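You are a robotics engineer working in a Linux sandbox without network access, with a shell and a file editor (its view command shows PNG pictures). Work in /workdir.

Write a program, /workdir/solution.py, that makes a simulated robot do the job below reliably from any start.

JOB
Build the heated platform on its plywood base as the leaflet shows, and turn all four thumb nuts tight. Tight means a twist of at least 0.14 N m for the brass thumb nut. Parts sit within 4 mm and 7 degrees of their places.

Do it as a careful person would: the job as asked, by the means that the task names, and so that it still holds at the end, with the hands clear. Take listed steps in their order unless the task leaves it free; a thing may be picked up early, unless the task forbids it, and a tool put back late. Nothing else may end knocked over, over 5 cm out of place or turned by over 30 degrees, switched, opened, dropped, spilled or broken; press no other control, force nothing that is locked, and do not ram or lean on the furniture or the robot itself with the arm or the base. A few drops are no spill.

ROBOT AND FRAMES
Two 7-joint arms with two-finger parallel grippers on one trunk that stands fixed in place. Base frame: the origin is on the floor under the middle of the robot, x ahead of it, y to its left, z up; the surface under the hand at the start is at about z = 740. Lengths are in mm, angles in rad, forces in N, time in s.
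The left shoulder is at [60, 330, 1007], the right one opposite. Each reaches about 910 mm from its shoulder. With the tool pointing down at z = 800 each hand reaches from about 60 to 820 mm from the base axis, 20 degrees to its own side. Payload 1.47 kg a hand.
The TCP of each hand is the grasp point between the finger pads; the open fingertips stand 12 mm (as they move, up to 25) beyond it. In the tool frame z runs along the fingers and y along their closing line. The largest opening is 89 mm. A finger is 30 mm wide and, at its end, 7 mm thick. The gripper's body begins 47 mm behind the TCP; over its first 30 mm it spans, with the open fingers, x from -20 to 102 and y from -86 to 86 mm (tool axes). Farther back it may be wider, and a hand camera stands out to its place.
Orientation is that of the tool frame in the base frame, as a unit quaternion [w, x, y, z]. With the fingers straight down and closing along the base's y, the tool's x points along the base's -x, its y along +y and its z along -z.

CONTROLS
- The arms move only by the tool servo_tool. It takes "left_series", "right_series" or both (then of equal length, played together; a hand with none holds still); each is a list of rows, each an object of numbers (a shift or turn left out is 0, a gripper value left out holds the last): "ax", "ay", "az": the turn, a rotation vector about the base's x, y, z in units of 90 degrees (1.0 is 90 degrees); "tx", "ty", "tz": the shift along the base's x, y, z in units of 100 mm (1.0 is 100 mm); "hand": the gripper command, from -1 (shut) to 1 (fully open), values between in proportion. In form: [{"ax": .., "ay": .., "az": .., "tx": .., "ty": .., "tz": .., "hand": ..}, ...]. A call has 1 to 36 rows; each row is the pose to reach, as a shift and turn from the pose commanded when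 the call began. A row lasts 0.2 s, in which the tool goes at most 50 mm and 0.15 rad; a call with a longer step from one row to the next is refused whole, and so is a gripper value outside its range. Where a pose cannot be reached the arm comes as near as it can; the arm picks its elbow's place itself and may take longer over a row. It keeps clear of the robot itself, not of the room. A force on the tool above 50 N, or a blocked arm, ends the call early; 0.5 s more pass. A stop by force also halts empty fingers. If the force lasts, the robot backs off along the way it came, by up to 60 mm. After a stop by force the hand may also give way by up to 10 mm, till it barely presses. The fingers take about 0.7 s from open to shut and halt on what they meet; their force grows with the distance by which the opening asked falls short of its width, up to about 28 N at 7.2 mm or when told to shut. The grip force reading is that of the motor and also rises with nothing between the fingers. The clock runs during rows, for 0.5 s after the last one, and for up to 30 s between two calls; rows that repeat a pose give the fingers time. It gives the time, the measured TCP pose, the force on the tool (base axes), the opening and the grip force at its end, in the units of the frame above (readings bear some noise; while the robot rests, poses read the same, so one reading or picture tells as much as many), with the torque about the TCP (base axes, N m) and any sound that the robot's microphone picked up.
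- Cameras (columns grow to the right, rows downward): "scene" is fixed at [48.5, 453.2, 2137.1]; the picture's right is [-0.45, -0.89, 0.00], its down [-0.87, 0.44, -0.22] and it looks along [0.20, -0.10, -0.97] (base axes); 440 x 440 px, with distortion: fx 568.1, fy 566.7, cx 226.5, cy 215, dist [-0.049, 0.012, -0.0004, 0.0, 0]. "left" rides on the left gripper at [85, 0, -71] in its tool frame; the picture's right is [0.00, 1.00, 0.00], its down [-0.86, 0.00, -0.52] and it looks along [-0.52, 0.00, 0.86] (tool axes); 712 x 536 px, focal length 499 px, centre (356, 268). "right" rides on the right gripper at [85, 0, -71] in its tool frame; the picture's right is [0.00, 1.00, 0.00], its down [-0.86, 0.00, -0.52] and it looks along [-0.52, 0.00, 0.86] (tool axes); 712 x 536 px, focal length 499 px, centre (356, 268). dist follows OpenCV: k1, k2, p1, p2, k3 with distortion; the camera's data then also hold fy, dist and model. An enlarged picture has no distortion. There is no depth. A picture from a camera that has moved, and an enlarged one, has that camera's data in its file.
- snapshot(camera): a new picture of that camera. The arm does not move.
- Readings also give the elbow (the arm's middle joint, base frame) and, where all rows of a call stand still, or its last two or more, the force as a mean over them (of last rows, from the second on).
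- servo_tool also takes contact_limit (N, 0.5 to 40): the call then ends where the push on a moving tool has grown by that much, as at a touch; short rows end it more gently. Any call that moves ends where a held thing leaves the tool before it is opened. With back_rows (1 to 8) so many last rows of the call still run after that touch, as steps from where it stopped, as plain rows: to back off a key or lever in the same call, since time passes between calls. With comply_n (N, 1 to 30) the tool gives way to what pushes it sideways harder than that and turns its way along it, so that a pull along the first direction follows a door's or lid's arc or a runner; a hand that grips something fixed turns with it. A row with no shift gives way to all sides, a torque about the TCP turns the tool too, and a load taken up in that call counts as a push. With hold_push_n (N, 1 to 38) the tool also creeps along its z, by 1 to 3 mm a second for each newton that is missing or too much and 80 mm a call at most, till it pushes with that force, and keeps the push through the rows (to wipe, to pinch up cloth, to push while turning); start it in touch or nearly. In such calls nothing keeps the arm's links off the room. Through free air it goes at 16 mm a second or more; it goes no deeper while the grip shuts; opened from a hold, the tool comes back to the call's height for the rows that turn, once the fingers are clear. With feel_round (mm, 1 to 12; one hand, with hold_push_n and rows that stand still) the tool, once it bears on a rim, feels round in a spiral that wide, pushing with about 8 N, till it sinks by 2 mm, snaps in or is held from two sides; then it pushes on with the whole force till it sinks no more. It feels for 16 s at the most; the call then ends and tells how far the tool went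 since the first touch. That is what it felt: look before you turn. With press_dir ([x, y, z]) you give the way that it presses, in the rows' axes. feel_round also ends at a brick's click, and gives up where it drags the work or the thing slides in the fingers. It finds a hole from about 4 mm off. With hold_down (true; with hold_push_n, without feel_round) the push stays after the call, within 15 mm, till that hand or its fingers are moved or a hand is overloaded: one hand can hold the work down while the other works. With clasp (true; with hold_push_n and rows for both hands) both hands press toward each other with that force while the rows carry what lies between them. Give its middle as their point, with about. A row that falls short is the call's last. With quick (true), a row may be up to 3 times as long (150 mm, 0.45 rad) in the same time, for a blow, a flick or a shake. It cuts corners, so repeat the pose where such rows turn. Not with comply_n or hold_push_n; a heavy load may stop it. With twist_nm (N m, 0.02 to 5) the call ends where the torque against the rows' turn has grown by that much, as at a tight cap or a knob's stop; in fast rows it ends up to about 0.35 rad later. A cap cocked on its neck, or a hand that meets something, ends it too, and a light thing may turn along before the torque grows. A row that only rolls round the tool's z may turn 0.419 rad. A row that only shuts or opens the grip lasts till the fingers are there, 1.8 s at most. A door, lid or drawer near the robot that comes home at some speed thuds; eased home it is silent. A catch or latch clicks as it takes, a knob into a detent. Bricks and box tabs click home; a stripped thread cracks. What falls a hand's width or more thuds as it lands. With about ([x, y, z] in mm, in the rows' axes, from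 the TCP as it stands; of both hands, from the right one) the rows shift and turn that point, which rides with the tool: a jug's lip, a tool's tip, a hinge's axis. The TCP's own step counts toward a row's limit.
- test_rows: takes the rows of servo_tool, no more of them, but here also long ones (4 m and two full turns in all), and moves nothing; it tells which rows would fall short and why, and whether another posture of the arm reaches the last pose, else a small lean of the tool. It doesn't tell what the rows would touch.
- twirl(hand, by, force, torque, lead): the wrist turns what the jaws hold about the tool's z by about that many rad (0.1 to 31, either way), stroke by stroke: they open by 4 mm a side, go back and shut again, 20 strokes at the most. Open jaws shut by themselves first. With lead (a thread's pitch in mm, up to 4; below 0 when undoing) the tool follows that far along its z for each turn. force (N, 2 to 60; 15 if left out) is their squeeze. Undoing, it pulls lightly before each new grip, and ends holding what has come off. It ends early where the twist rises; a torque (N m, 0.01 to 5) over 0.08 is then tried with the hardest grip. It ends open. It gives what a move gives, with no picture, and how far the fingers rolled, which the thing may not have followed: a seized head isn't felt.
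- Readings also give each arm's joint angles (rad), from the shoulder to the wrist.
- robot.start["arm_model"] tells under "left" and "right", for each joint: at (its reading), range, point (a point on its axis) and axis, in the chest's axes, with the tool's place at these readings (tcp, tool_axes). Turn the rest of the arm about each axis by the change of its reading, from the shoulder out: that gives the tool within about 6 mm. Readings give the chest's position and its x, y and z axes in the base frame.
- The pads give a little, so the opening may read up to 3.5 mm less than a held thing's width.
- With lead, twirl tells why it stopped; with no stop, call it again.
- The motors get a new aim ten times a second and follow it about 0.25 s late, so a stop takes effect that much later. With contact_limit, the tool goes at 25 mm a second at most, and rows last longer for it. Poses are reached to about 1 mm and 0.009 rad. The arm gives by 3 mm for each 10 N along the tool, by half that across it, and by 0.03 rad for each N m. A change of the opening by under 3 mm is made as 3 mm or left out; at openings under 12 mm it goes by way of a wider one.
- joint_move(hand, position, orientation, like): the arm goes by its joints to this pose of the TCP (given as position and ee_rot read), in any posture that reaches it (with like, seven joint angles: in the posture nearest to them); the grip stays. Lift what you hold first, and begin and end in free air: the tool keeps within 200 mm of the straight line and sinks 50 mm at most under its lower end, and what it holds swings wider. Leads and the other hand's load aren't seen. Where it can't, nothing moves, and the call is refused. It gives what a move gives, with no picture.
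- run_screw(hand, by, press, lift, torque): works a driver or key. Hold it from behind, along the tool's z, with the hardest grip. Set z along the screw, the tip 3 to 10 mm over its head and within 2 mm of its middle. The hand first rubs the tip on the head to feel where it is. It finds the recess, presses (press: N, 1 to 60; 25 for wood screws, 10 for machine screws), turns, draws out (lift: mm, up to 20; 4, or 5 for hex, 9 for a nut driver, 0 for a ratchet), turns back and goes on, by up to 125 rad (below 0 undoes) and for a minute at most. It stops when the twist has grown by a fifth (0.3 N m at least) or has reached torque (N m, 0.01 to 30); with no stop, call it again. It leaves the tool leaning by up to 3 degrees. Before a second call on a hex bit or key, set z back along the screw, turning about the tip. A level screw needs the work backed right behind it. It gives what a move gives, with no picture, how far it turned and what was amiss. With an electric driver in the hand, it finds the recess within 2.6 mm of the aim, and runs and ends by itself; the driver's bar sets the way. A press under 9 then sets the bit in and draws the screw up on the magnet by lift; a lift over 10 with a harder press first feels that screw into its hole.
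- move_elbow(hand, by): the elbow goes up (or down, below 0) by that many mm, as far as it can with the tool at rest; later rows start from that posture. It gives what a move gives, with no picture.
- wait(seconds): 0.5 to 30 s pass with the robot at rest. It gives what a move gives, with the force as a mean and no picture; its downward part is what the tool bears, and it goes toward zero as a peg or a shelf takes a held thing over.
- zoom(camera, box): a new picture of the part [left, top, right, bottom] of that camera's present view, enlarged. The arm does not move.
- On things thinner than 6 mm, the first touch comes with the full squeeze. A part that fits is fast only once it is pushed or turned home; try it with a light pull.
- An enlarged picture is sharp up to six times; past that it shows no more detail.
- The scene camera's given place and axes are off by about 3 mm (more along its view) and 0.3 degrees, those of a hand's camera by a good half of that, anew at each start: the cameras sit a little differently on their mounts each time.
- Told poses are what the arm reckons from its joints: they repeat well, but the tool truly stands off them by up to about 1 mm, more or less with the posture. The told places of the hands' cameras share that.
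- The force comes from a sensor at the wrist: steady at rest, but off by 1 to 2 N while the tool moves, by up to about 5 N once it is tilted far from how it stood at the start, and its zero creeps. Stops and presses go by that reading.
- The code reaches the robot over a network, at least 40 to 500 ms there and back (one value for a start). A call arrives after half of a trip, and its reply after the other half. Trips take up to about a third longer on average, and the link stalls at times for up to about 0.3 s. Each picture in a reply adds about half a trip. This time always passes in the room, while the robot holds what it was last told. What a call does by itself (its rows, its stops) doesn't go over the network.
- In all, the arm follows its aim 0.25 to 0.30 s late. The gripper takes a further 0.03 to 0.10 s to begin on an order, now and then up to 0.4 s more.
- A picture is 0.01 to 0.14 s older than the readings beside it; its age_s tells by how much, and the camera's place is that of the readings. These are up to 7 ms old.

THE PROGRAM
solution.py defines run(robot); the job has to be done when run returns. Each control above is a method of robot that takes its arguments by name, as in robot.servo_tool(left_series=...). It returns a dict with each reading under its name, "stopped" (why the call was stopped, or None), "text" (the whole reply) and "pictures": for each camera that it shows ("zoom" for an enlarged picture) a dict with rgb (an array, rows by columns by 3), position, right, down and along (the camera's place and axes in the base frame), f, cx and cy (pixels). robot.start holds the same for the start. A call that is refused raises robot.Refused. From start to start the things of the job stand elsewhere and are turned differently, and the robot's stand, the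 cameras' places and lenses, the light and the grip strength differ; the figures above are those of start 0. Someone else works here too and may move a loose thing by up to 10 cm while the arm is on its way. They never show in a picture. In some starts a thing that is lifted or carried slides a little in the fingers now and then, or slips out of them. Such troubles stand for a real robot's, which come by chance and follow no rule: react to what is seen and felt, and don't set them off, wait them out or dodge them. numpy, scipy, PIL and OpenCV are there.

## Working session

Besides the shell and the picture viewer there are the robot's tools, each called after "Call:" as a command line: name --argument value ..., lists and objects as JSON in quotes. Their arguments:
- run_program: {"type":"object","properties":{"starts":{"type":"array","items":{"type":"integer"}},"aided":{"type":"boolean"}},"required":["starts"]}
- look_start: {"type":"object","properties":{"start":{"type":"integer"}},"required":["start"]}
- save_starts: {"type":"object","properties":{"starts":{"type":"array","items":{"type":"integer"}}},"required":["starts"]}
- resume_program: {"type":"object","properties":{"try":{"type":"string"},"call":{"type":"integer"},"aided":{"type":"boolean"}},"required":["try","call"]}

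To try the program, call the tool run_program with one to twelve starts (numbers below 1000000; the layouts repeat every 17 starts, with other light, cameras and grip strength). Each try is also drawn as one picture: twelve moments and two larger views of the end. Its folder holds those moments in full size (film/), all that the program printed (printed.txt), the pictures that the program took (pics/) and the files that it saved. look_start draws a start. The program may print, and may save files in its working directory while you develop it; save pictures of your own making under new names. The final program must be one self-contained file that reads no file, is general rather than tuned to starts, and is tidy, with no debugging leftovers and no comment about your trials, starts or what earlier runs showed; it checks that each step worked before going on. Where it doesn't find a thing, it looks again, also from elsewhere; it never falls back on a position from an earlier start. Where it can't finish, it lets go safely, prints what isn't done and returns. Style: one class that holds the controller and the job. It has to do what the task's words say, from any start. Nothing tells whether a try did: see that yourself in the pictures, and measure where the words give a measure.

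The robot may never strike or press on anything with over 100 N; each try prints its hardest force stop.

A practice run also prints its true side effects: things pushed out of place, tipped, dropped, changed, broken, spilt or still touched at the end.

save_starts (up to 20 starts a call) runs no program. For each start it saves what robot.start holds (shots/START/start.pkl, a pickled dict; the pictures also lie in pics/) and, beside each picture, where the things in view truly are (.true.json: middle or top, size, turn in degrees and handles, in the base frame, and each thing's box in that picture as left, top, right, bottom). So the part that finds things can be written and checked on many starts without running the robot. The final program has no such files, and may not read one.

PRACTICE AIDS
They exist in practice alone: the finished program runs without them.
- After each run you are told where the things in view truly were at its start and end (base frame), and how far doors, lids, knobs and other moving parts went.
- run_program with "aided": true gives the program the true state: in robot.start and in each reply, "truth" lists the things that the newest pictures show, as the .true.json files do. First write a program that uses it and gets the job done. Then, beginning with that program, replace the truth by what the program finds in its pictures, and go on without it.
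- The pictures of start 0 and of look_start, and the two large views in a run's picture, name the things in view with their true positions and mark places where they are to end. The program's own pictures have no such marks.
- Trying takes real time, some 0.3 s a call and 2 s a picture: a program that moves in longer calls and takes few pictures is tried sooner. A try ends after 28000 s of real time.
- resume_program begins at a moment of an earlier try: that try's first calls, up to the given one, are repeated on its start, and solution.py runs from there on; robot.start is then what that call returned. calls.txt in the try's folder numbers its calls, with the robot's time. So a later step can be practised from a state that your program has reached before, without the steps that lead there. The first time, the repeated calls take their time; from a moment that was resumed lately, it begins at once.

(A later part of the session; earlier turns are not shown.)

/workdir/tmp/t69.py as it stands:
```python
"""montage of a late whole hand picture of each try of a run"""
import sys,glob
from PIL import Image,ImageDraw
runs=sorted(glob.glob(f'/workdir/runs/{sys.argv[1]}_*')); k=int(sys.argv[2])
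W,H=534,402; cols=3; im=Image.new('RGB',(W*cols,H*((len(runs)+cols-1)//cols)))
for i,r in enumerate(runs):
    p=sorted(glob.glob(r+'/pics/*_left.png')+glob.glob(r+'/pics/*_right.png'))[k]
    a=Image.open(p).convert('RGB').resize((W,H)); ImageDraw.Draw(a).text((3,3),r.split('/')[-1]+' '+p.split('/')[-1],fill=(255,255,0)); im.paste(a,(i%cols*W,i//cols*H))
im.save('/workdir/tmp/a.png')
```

```bash
cd /workdir && grep -c . tmp/t78.txt; grep -E "BAD|needs" tmp/t78.txt; python3 tmp/t69.py 035 -1; export OMP_NUM_THREADS=1; (timeout 400 python3 tmp/t50.py 035_start13211 422 203 035_start680019 423 204 035_start103705 572 303 035_start425059 523 203 035_start5670 522 352 035_start986010 523 354 & timeout 400 python3 tmp/t50.py 035_start32311 622 354 035_start209881 523 353 035_start612014 573 353 035_start74803 523 403 035_start139089 422 303 035_start360611 522 402; wait)
```

```text
77
035_start13211 nut height over the tight position, mm: {0: [0.1, 0.1, -0.4, -0.2], 1: [-0.0], 2: [0.2], 3: [-0.1, 0.1, 0.1, 0.1, 0.0]}
035_start680019 nut height over the tight position, mm: {0: [1.1, 0.0, 0.1], 1: [-0.1, 0.1, -0.0], 2: [0.3], 3: [-0.1, 0.2, -0.1]}
035_start103705 nut height over the tight position, mm: {0: [-0.1, -0.2, -0.1, 0.1], 1: [-0.1], 2: [-0.4], 3: [-0.4, -0.4, -0.1, 0.3, 0.0]}
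035_start425059 nut height over the tight position, mm: {0: [-0.3, 0.2, 0.0], 1: [0.0], 2: [-0.4], 3: [-0.7, -0.4, -0.1, 0.1, 0.4, 0.3]}
035_start5670 nut height over the tight position, mm: {0: [-0.5, -0.4], 1: [0.3, 0.1, -0.1], 2: [0.3], 3: [-0.3, 0.3, 0.1]}
035_start986010 nut height over the tight position, mm: {0: [-0.2, -0.4, 0.4, 0.3], 1: [0.2], 2: [-0.3], 3: [-0.5, -0.4, 0.2, 0.3, 0.0]}
035_start32311 nut height over the tight position, mm: {0: [0.1, 0.3], 1: [-0.2, 0.3, 0.0], 2: [-0.1], 3: [0.1, 0.1, 0.0]}
035_start209881 nut height over the tight position, mm: {0: [0.2, -0.2, -0.1], 1: [-0.2], 2: [-0.2], 3: [-0.7, -0.7, -0.4, 0.2, 0.2, 0.1]}
035_start612014 nut height over the tight position, mm: {0: [0.1, -0.1], 1: [-0.9, 0.0, 0.3], 2: [0.2], 3: [0.4, 0.2, 0.0]}
035_start74803 nut height over the tight position, mm: {0: [-0.1, -0.0], 1: [0.4, 0.2, -0.1], 2: [0.0], 3: [0.0, 0.0, -0.0]}
035_start139089 nut height over the tight position, mm: {0: [-0.0, -0.0, -0.2], 1: [-0.1], 2: [0.2], 3: [0.2, 0.2, 0.1, 0.3, 0.2]}
035_start360611 nut height over the tight position, mm: {0: [-0.5, -0.3], 1: [-0.6, -0.2, -0.3], 2: [0.1], 3: [-0.1, 0.0, -0.1]}
```

View /workdir/tmp/a.png

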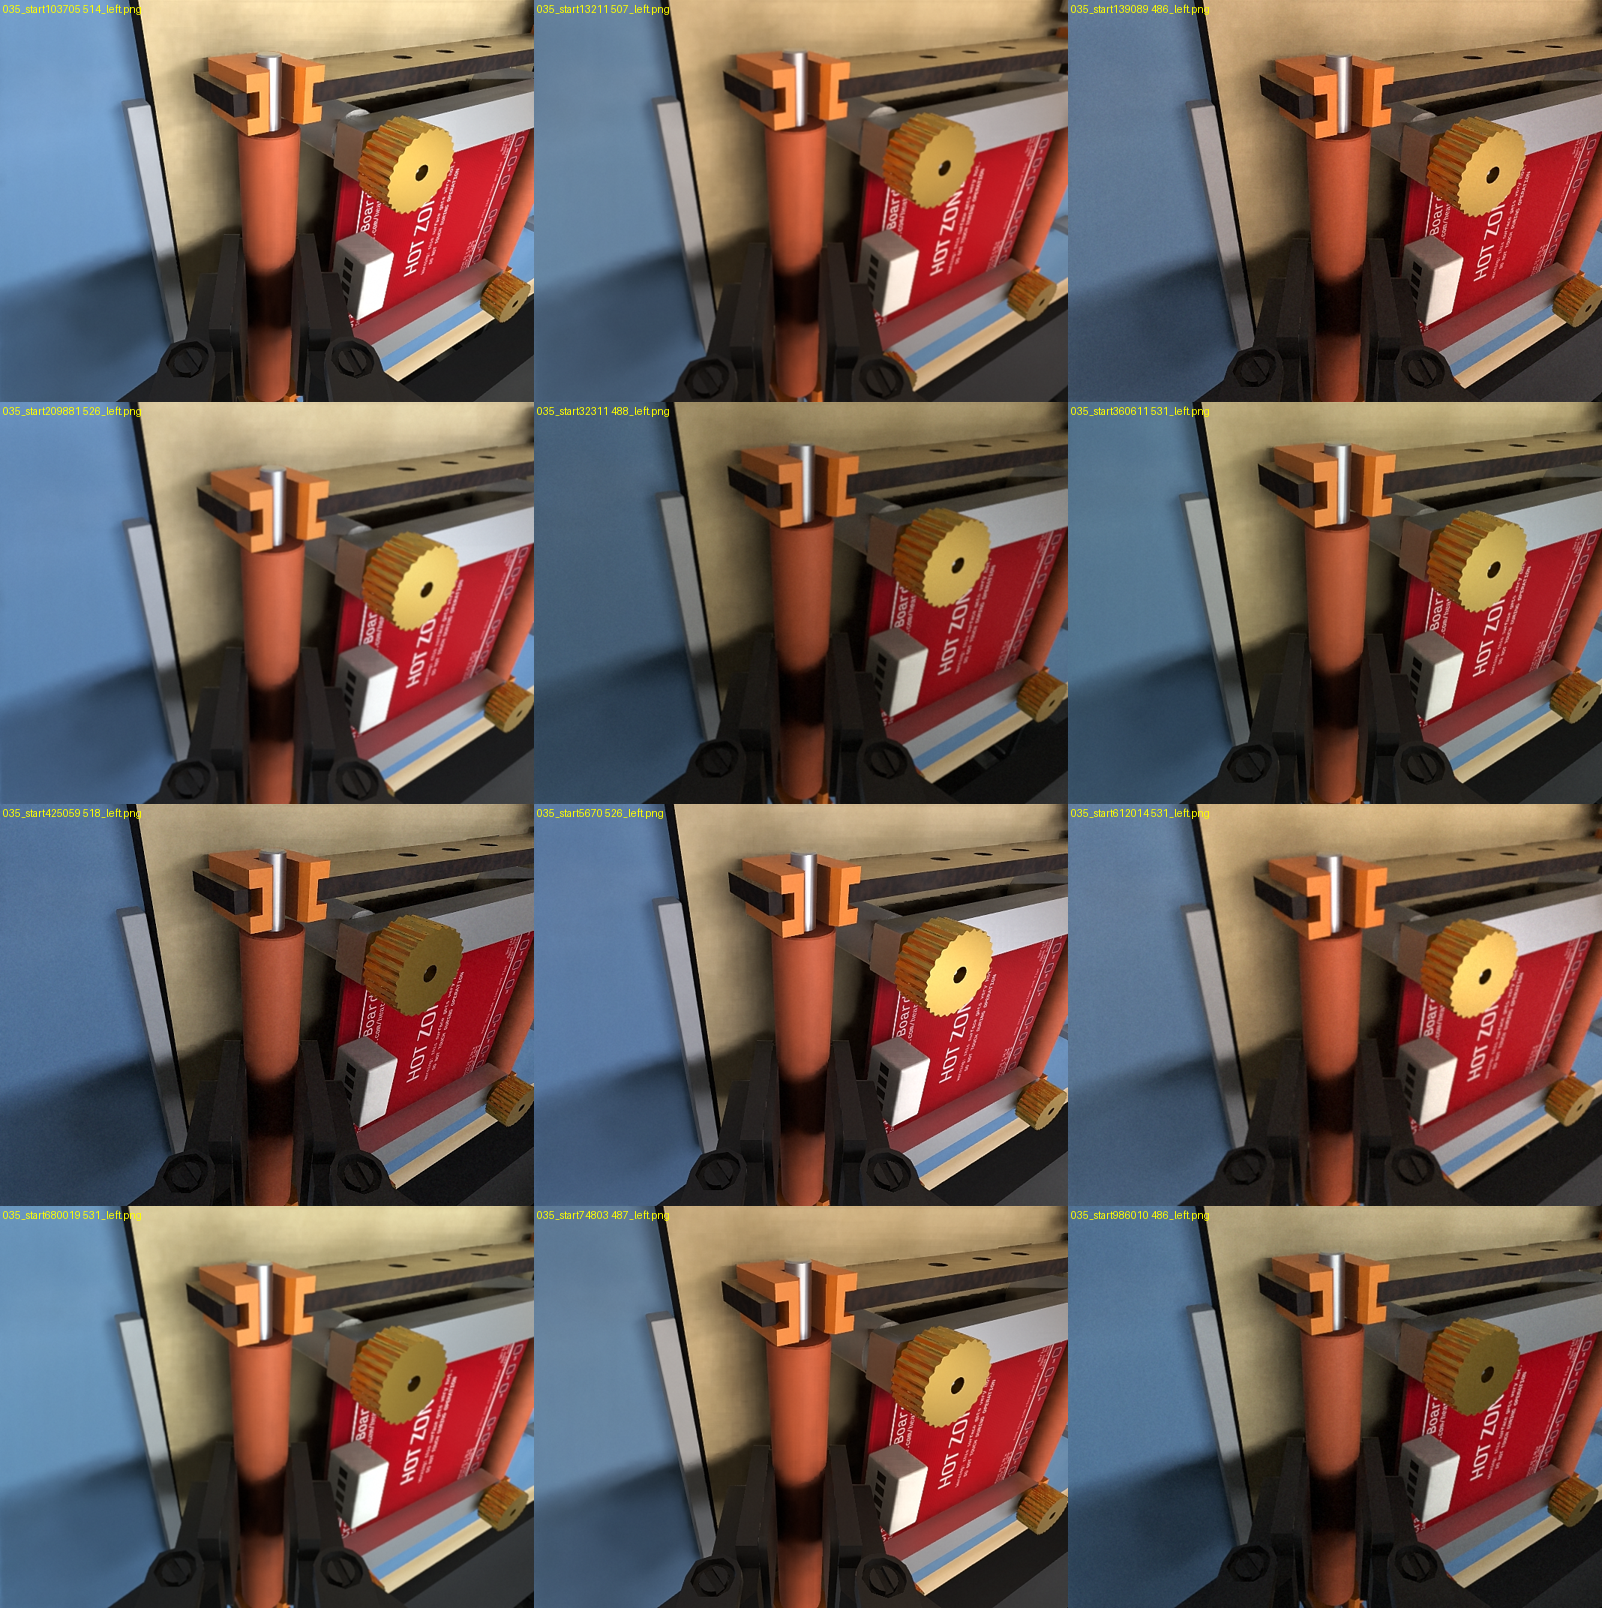

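```bash
cd /workdir && cmp solution.py tmp/solution_035.py && echo same && wc solution.py && python3 -m py_compile solution.py && echo compiled && grep -n "^class \|^def \|^import \|^from " solution.py && echo "--- file access / debug / truth:" && grep -n -i "open(\|imwrite\|imread\|np\.load\|np\.save\|pickle\|truth\|debug\|TODO" solution.py; echo "--- trial words:"; grep -n -i "#.*\(trial\|try \|tries\|start [0-9]\|earlier run\|run 0\)" solution.py; echo "--- prints:"; grep -n "print(" solution.py
```

```text
same
  2146  14360 114028 solution.py
compiled
7:import functools
8:import itertools
9:from types import SimpleNamespace as Record
11:import cv2
12:import numpy as np
13:from scipy.optimize import linprog
14:from scipy.spatial import KDTree
15:from scipy.spatial.transform import Rotation
23:def pose(at=(0, 0, 0), turn=(0, 0, 0)):
32:def spin(axis, angle):
36:def inv(p):
40:def apply(p, points):
44:def shifted(p, by):
48:def turned(p, by):
53:def turn_between(a, b):
58:def norm(v, axis=None):
62:def unit(v):
66:def turned_about(p, point, by):
71:def swing(a, b):
76:def gap(a, b):
81:def spaced(low, high, step):
86:def lattice(xs, ys, zs):
93:def shape_of(boxes=(), rods=(), outlines=(), points=np.zeros((0, 3)), tangents=np.zeros((0, 3))):
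98:def join(*shapes):
104:def moved(shape, by):
110:def line(a, b):
116:def loop(corners, axis, level):
122:def oblong(x, y):
126:def prism(corners, axis, span):
132:def ring(axis, centre, radius, level):
139:def box(x, y, z):
144:def brick(x, y, z):
148:def rod(axis, centre, radius, span, outline=True):
153:def drum(axis, centre, radius, span):
157:def rounded_box(x, y, z, radius):
166:def all_edges(shape, eye):
182:def edges_in_sight(shape, eye, most=9999):
188:def cells_of(shape):
199:def hides(shape, eye, points, grow):
220:def distance(shape, points):
230:def skin(shape, step):
248:def extent_of(shape):
254:def corner_sets(shape):
269:def tip_at(opening):
274:def pad_end(opening):
279:def fingers(opening):
297:def knuckles(opening):
326:def base_fittings():
338:def wall_shape():
348:def block_shape():
367:def bored(shape, holes, radius, levels):
371:def motor_shape():
379:def heater_shape():
385:def grip(axis, width, x, y, z):
390:def kind_of(name, shape, grips, entry, twins=(), lying=(), stand=None, axis=None, red=False):
459:def count_of(kind):
470:def view_of(data):
481:def changed(view, **fields):
485:def seen_from(view, camera, gains=1):
490:def project(view, points):
495:def on_plane(view, pixels, z):
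502:def scale_at(view, point):
507:def shows(view, points, others=()):
518:def colours_at(view, points):
523:def edges_in(view, shape, where, others=(), most=9999):
536:def smoothed(view, sigma):
543:def nearest_steps(view, pixels, normals, reach):
563:def edge_maps(view, level):
581:def edge_scores(view, points, normals, shifts, level):
592:def search(view, shape, guesses, shifts, step, others=None):
604:def fit(views, shape, guess, spread, reach=1.5, others=(), axes=np.eye(4), mean=None):
646:def chain_of(model, chest):
653:def forward(chain, joints):
664:def posture(chain, target):
686:def working_posture(chain, target):
693:def upright(tool):
698:def roll_between(a, b):
703:def path(a, b, step=48.0, roll=None):
713:def roll_by_joints(chain, a, b):
728:def reddish(colours):
732:def bluish(colours):
736:def find_mat(*views):
753:def shifts_within(reach, step, heights=(0,)):
757:def turns_within(where, reach, step, about=np.zeros(3), axis=Z):
762:def true_camera(views):
773:def true_gains(views, mat):
781:def find_leaflet(views, mat):
793:def refine_leaflet(views, rough):
801:def find_base(view, mat):
806:def cover(view, solids):
816:def grown(mask, pixels, operation=cv2.MORPH_DILATE):
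820:def scale_on_mat(view):
824:def filled(mask):
830:def outlines(view, solids):
840:def muted(view, solids, flats):
846:def merged(view, patches, reach):
852:def strange_patches(view, solids, board, mat):
872:def patches_on_heater(view, heater, solids):
879:def on_floor(kind, turn, points=None):
885:def ways_to_rest(kind, stand=True):
893:def coincide(kind, a, b):
897:def stands_on_axis(kind, where):
901:def settle(views, kind, shape, guess, reach, others):
912:def weight_of(view, kind, found, others):
919:def best_double(view, kind, found, others):
928:def laid(kind, where, eye, height_at):
939:def grounded(kind, where, eye, height_at):
949:def settle_leaning(view, kind, guess, others, height_at):
978:def share_shown(view, shape, where, others):
982:def core_of(kind, where):
987:def right_colour(view, kind, where, others):
997:def likeness(reading, kind, where, share):
1013:def readings_of(view, patch, kind, ways, level_at, others):
1037:def leading(readings, count):
1047:def spun(kind, where):
1055:def equals(kind, where):
1060:def quarter_turns(kind, where):
1065:def aligned(kind, where, seat):
1074:def holds_on(kind):
1088:def hand_room(points, margins, width, opening, offsets):
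1107:def own_room(kind, hold, opening):
1115:def hold_costs(hold, depths):
1127:def stances(hold, places, most_tilt, deepest, opening):
1141:def best_grasp(kind, picks, goals, most_tilt, play, arms, effort):
1182:class PlatformBuilder:
2145:def run(robot):
--- file access / debug / truth:
--- trial words:
--- prints:
1354:                print(f"looking: {trouble}")
2035:        print(f"{NUT.name}: tight, it bears {twist:.2f} N m")
2116:                    print(f"{kind.name}: it is nowhere to be seen")
2119:                print(f"{kind.name}: {trouble}")
2131:                print(f"withdrawing: {trouble}")
2140:            print(f"survey: {trouble}")
2142:        print("Not fitted: " + ", ".join(kind.name for kind, _ in steps) if steps else "The platform is built.")
```

```bash
cd /workdir && sed -n 1,140p solution.py
```

```text
"""Builds the heated platform on its plywood base, in the order of the leaflet.

Every part has a small solid model. The hand cameras find and measure parts by fitting these models to the edges in
their pictures, and a planner picks grasps that are within reach and clear of everything else. Lengths are in mm,
angles in rad, and poses are 4 x 4 matrices.
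"""
import functools
import itertools
from types import SimpleNamespace as Record

import cv2
import numpy as np
from scipy.optimize import linprog
from scipy.spatial import KDTree
from scipy.spatial.transform import Rotation

X, Y, Z = AXES = np.eye(3)
PI = np.pi


# ------------------------------------------------------------------------------------------------------------ poses

def pose(at=(0, 0, 0), turn=(0, 0, 0)):
    """A pose from a position and a rotation vector or matrix."""
    out = np.eye(4)
    turn = np.asarray(turn, float)
    out[:3, :3] = turn if turn.ndim == 2 else cv2.Rodrigues(turn)[0]
    out[:3, 3] = at
    return out


def spin(axis, angle):
    return pose(turn=axis * angle)


def inv(p):
    return pose(-p[:3, :3].T @ p[:3, 3], p[:3, :3].T)


def apply(p, points):
    return np.asarray(points, float) @ p[:3, :3].T + p[:3, 3]


def shifted(p, by):
    return pose(p[:3, 3] + by, p[:3, :3])


def turned(p, by):
    """The pose turned about its own origin by a rotation vector in base axes."""
    return pose(p[:3, 3], pose(turn=by)[:3, :3] @ p[:3, :3])


def turn_between(a, b):
    """The rotation vector, in base axes, that turns pose a into pose b."""
    return Rotation.from_matrix(b[:3, :3] @ a[:3, :3].T).as_rotvec()


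def norm(v, axis=None):
    return np.linalg.norm(v, axis=axis)


def unit(v):
    return v / (np.linalg.norm(v, axis=-1, keepdims=True) + 1e-12)


def turned_about(p, point, by):
    """The pose turned about a point by a rotation vector, both in base axes."""
    return pose(point, by) @ shifted(p, -point)


def swing(a, b):
    """The shortest rotation vector that turns direction a into direction b."""
    return unit(np.cross(a, b)) * np.arctan2(norm(np.cross(a, b)), a @ b)


def gap(a, b):
    """Distance and angle between two poses."""
    return norm(a[:3, 3] - b[:3, 3]), norm(turn_between(a, b))


def spaced(low, high, step):
    """Evenly spaced values from low to high, at most step apart."""
    return np.linspace(low, high, int(np.ceil((high - low) / step - 1e-9)) + 1)


def lattice(xs, ys, zs):
    return np.stack(np.meshgrid(xs, ys, zs, indexing="ij"), -1).reshape(-1, 3).astype(float)


# ----------------------------------------------------------------------------------------------------------- shapes
# A shape holds boxes and rods (cylinders) for its bulk, and points along the edges that show in a picture.

def shape_of(boxes=(), rods=(), outlines=(), points=np.zeros((0, 3)), tangents=np.zeros((0, 3))):
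    return Record(boxes=list(boxes), rods=list(rods), outlines=list(outlines), points=points, tangents=tangents,
                  cells=None, skins={})


def join(*shapes):
    return shape_of([b for s in shapes for b in s.boxes], [r for s in shapes for r in s.rods],
                    [r for s in shapes for r in s.outlines], np.vstack([s.points for s in shapes]),
                    np.vstack([s.tangents for s in shapes]))


def moved(shape, by):
    rods, outlines = ([(axis, centre + by, *size) for axis, centre, *size in r] for r in (shape.rods, shape.outlines))
    boxes = [(centre + by, half) for centre, half in shape.boxes]
    return shape_of(boxes, rods, outlines, shape.points + by, shape.tangents)


def line(a, b):
    a, b = np.array(a, float), np.array(b, float)
    n = int(np.clip(norm(b - a) / 0.8, 1, 8 + norm(b - a) / 4))
    return shape_of(points=a + np.outer((np.arange(n) + 0.5) / n, b - a), tangents=np.tile(unit(b - a), (n, 1)))


def loop(corners, axis, level):
    """A closed outline square to an axis; corners holds the other two coordinates."""
    corners = np.insert(np.array(corners, float), axis, level, axis=1)
    return join(*map(line, corners, np.roll(corners, -1, 0)))


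def oblong(x, y):
    return [(x[0], y[0]), (x[1], y[0]), (x[1], y[1]), (x[0], y[1])]


def prism(corners, axis, span):
    """The edges of an outline that is drawn out along an axis."""
    sides = [line(*(np.insert(np.array(c, float), axis, level) for level in span)) for c in corners]
    return join(*sides, *(loop(corners, axis, level) for level in span))


def ring(axis, centre, radius, level):
    angles = np.linspace(0, 2 * PI, int(16 + 3.1 * radius), endpoint=False)
    rim = np.c_[np.cos(angles), np.sin(angles)]
    return shape_of(points=np.insert(centre + radius * rim, axis, level, axis=1),
                    tangents=np.insert(rim[:, ::-1] * [-1, 1], axis, 0, axis=1))


def box(x, y, z):
    low, high = np.sort([x, y, z]).T.astype(float)
```

```bash
cd /workdir && for f in $(find . -path '*035*' -name printed.txt | sort); do echo "== $f"; cat $f | cut -c1-170; done
```

```text
== ./runs/035_start103705/printed.txt
thumb nut: tight, it bears 0.27 N m
thumb nut: tight, it bears 0.26 N m
thumb nut: tight, it bears 0.26 N m
thumb nut: it slipped out of the fingers
thumb nut: tight, it bears 0.25 N m
The platform is built.
== ./runs/035_start13211/printed.txt
thumb nut: tight, it bears 0.24 N m
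thumb nut: tight, it bears 0.30 N m
thumb nut: tight, it bears 0.30 N m
thumb nut: tight, it bears 0.31 N m
The platform is built.
== ./runs/035_start139089/printed.txt
thumb nut: tight, it bears 0.31 N m
thumb nut: tight, it bears 0.31 N m
thumb nut: tight, it bears 0.26 N m
thumb nut: tight, it bears 0.28 N m
The platform is built.
== ./runs/035_start209881/printed.txt
heater: it slipped out of the fingers
thumb nut: tight, it bears 0.26 N m
thumb nut: tight, it bears 0.27 N m
thumb nut: tight, it bears 0.28 N m
thumb nut: tight, it bears 0.27 N m
The platform is built.
== ./runs/035_start32311/printed.txt
thumb nut: tight, it bears 0.23 N m
thumb nut: tight, it bears 0.22 N m
thumb nut: tight, it bears 0.23 N m
thumb nut: tight, it bears 0.25 N m
The platform is built.
== ./runs/035_start360611/printed.txt
spacer: it is not where it was
thumb nut: tight, it bears 0.25 N m
thumb nut: tight, it bears 0.22 N m
thumb nut: tight, it bears 0.21 N m
thumb nut: tight, it bears 0.22 N m
The platform is built.
== ./runs/035_start425059/printed.txt
spacer: it is not where it was
thumb nut: it slipped out of the fingers
thumb nut: tight, it bears 0.27 N m
thumb nut: tight, it bears 0.25 N m
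thumb nut: tight, it bears 0.30 N m
thumb nut: tight, it bears 0.32 N m
The platform is built.
== ./runs/035_start5670/printed.txt
wall: it slipped out of the fingers
wall: it is not where it was
clamp bar: it slipped out of the fingers
thumb nut: tight, it bears 0.25 N m
thumb nut: tight, it bears 0.25 N m
thumb nut: tight, it bears 0.25 N m
thumb nut: tight, it bears 0.29 N m
The platform is built.
== ./runs/035_start612014/printed.txt
spacer: the fingers met something on the way in
spacer: it found no way there; nothing moved
thumb nut: tight, it bears 0.23 N m
thumb nut: tight, it bears 0.24 N m
thumb nut: tight, it bears 0.26 N m
thumb nut: tight, it bears 0.22 N m
The platform is built.
== ./runs/035_start680019/printed.txt
clamp bar: the fingers met something on the way in
clamp bar: the fingers met something on the way in
thumb nut: tight, it bears 0.25 N m
thumb nut: tight, it bears 0.32 N m
thumb nut: tight, it bears 0.23 N m
thumb nut: tight, it bears 0.24 N m
The platform is built.
== ./runs/035_start74803/printed.txt
thumb nut: tight, it bears 0.24 N m
thumb nut: tight, it bears 0.24 N m
thumb nut: tight, it bears 0.23 N m
thumb nut: tight, it bears 0.25 N m
The platform is built.
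== ./runs/035_start986010/printed.txt
spacer: it is not where it was
thumb nut: tight, it bears 0.26 N m
thumb nut: tight, it bears 0.28 N m
thumb nut: tight, it bears 0.29 N m
thumb nut: tight, it bears 0.29 N m
The platform is built.
```

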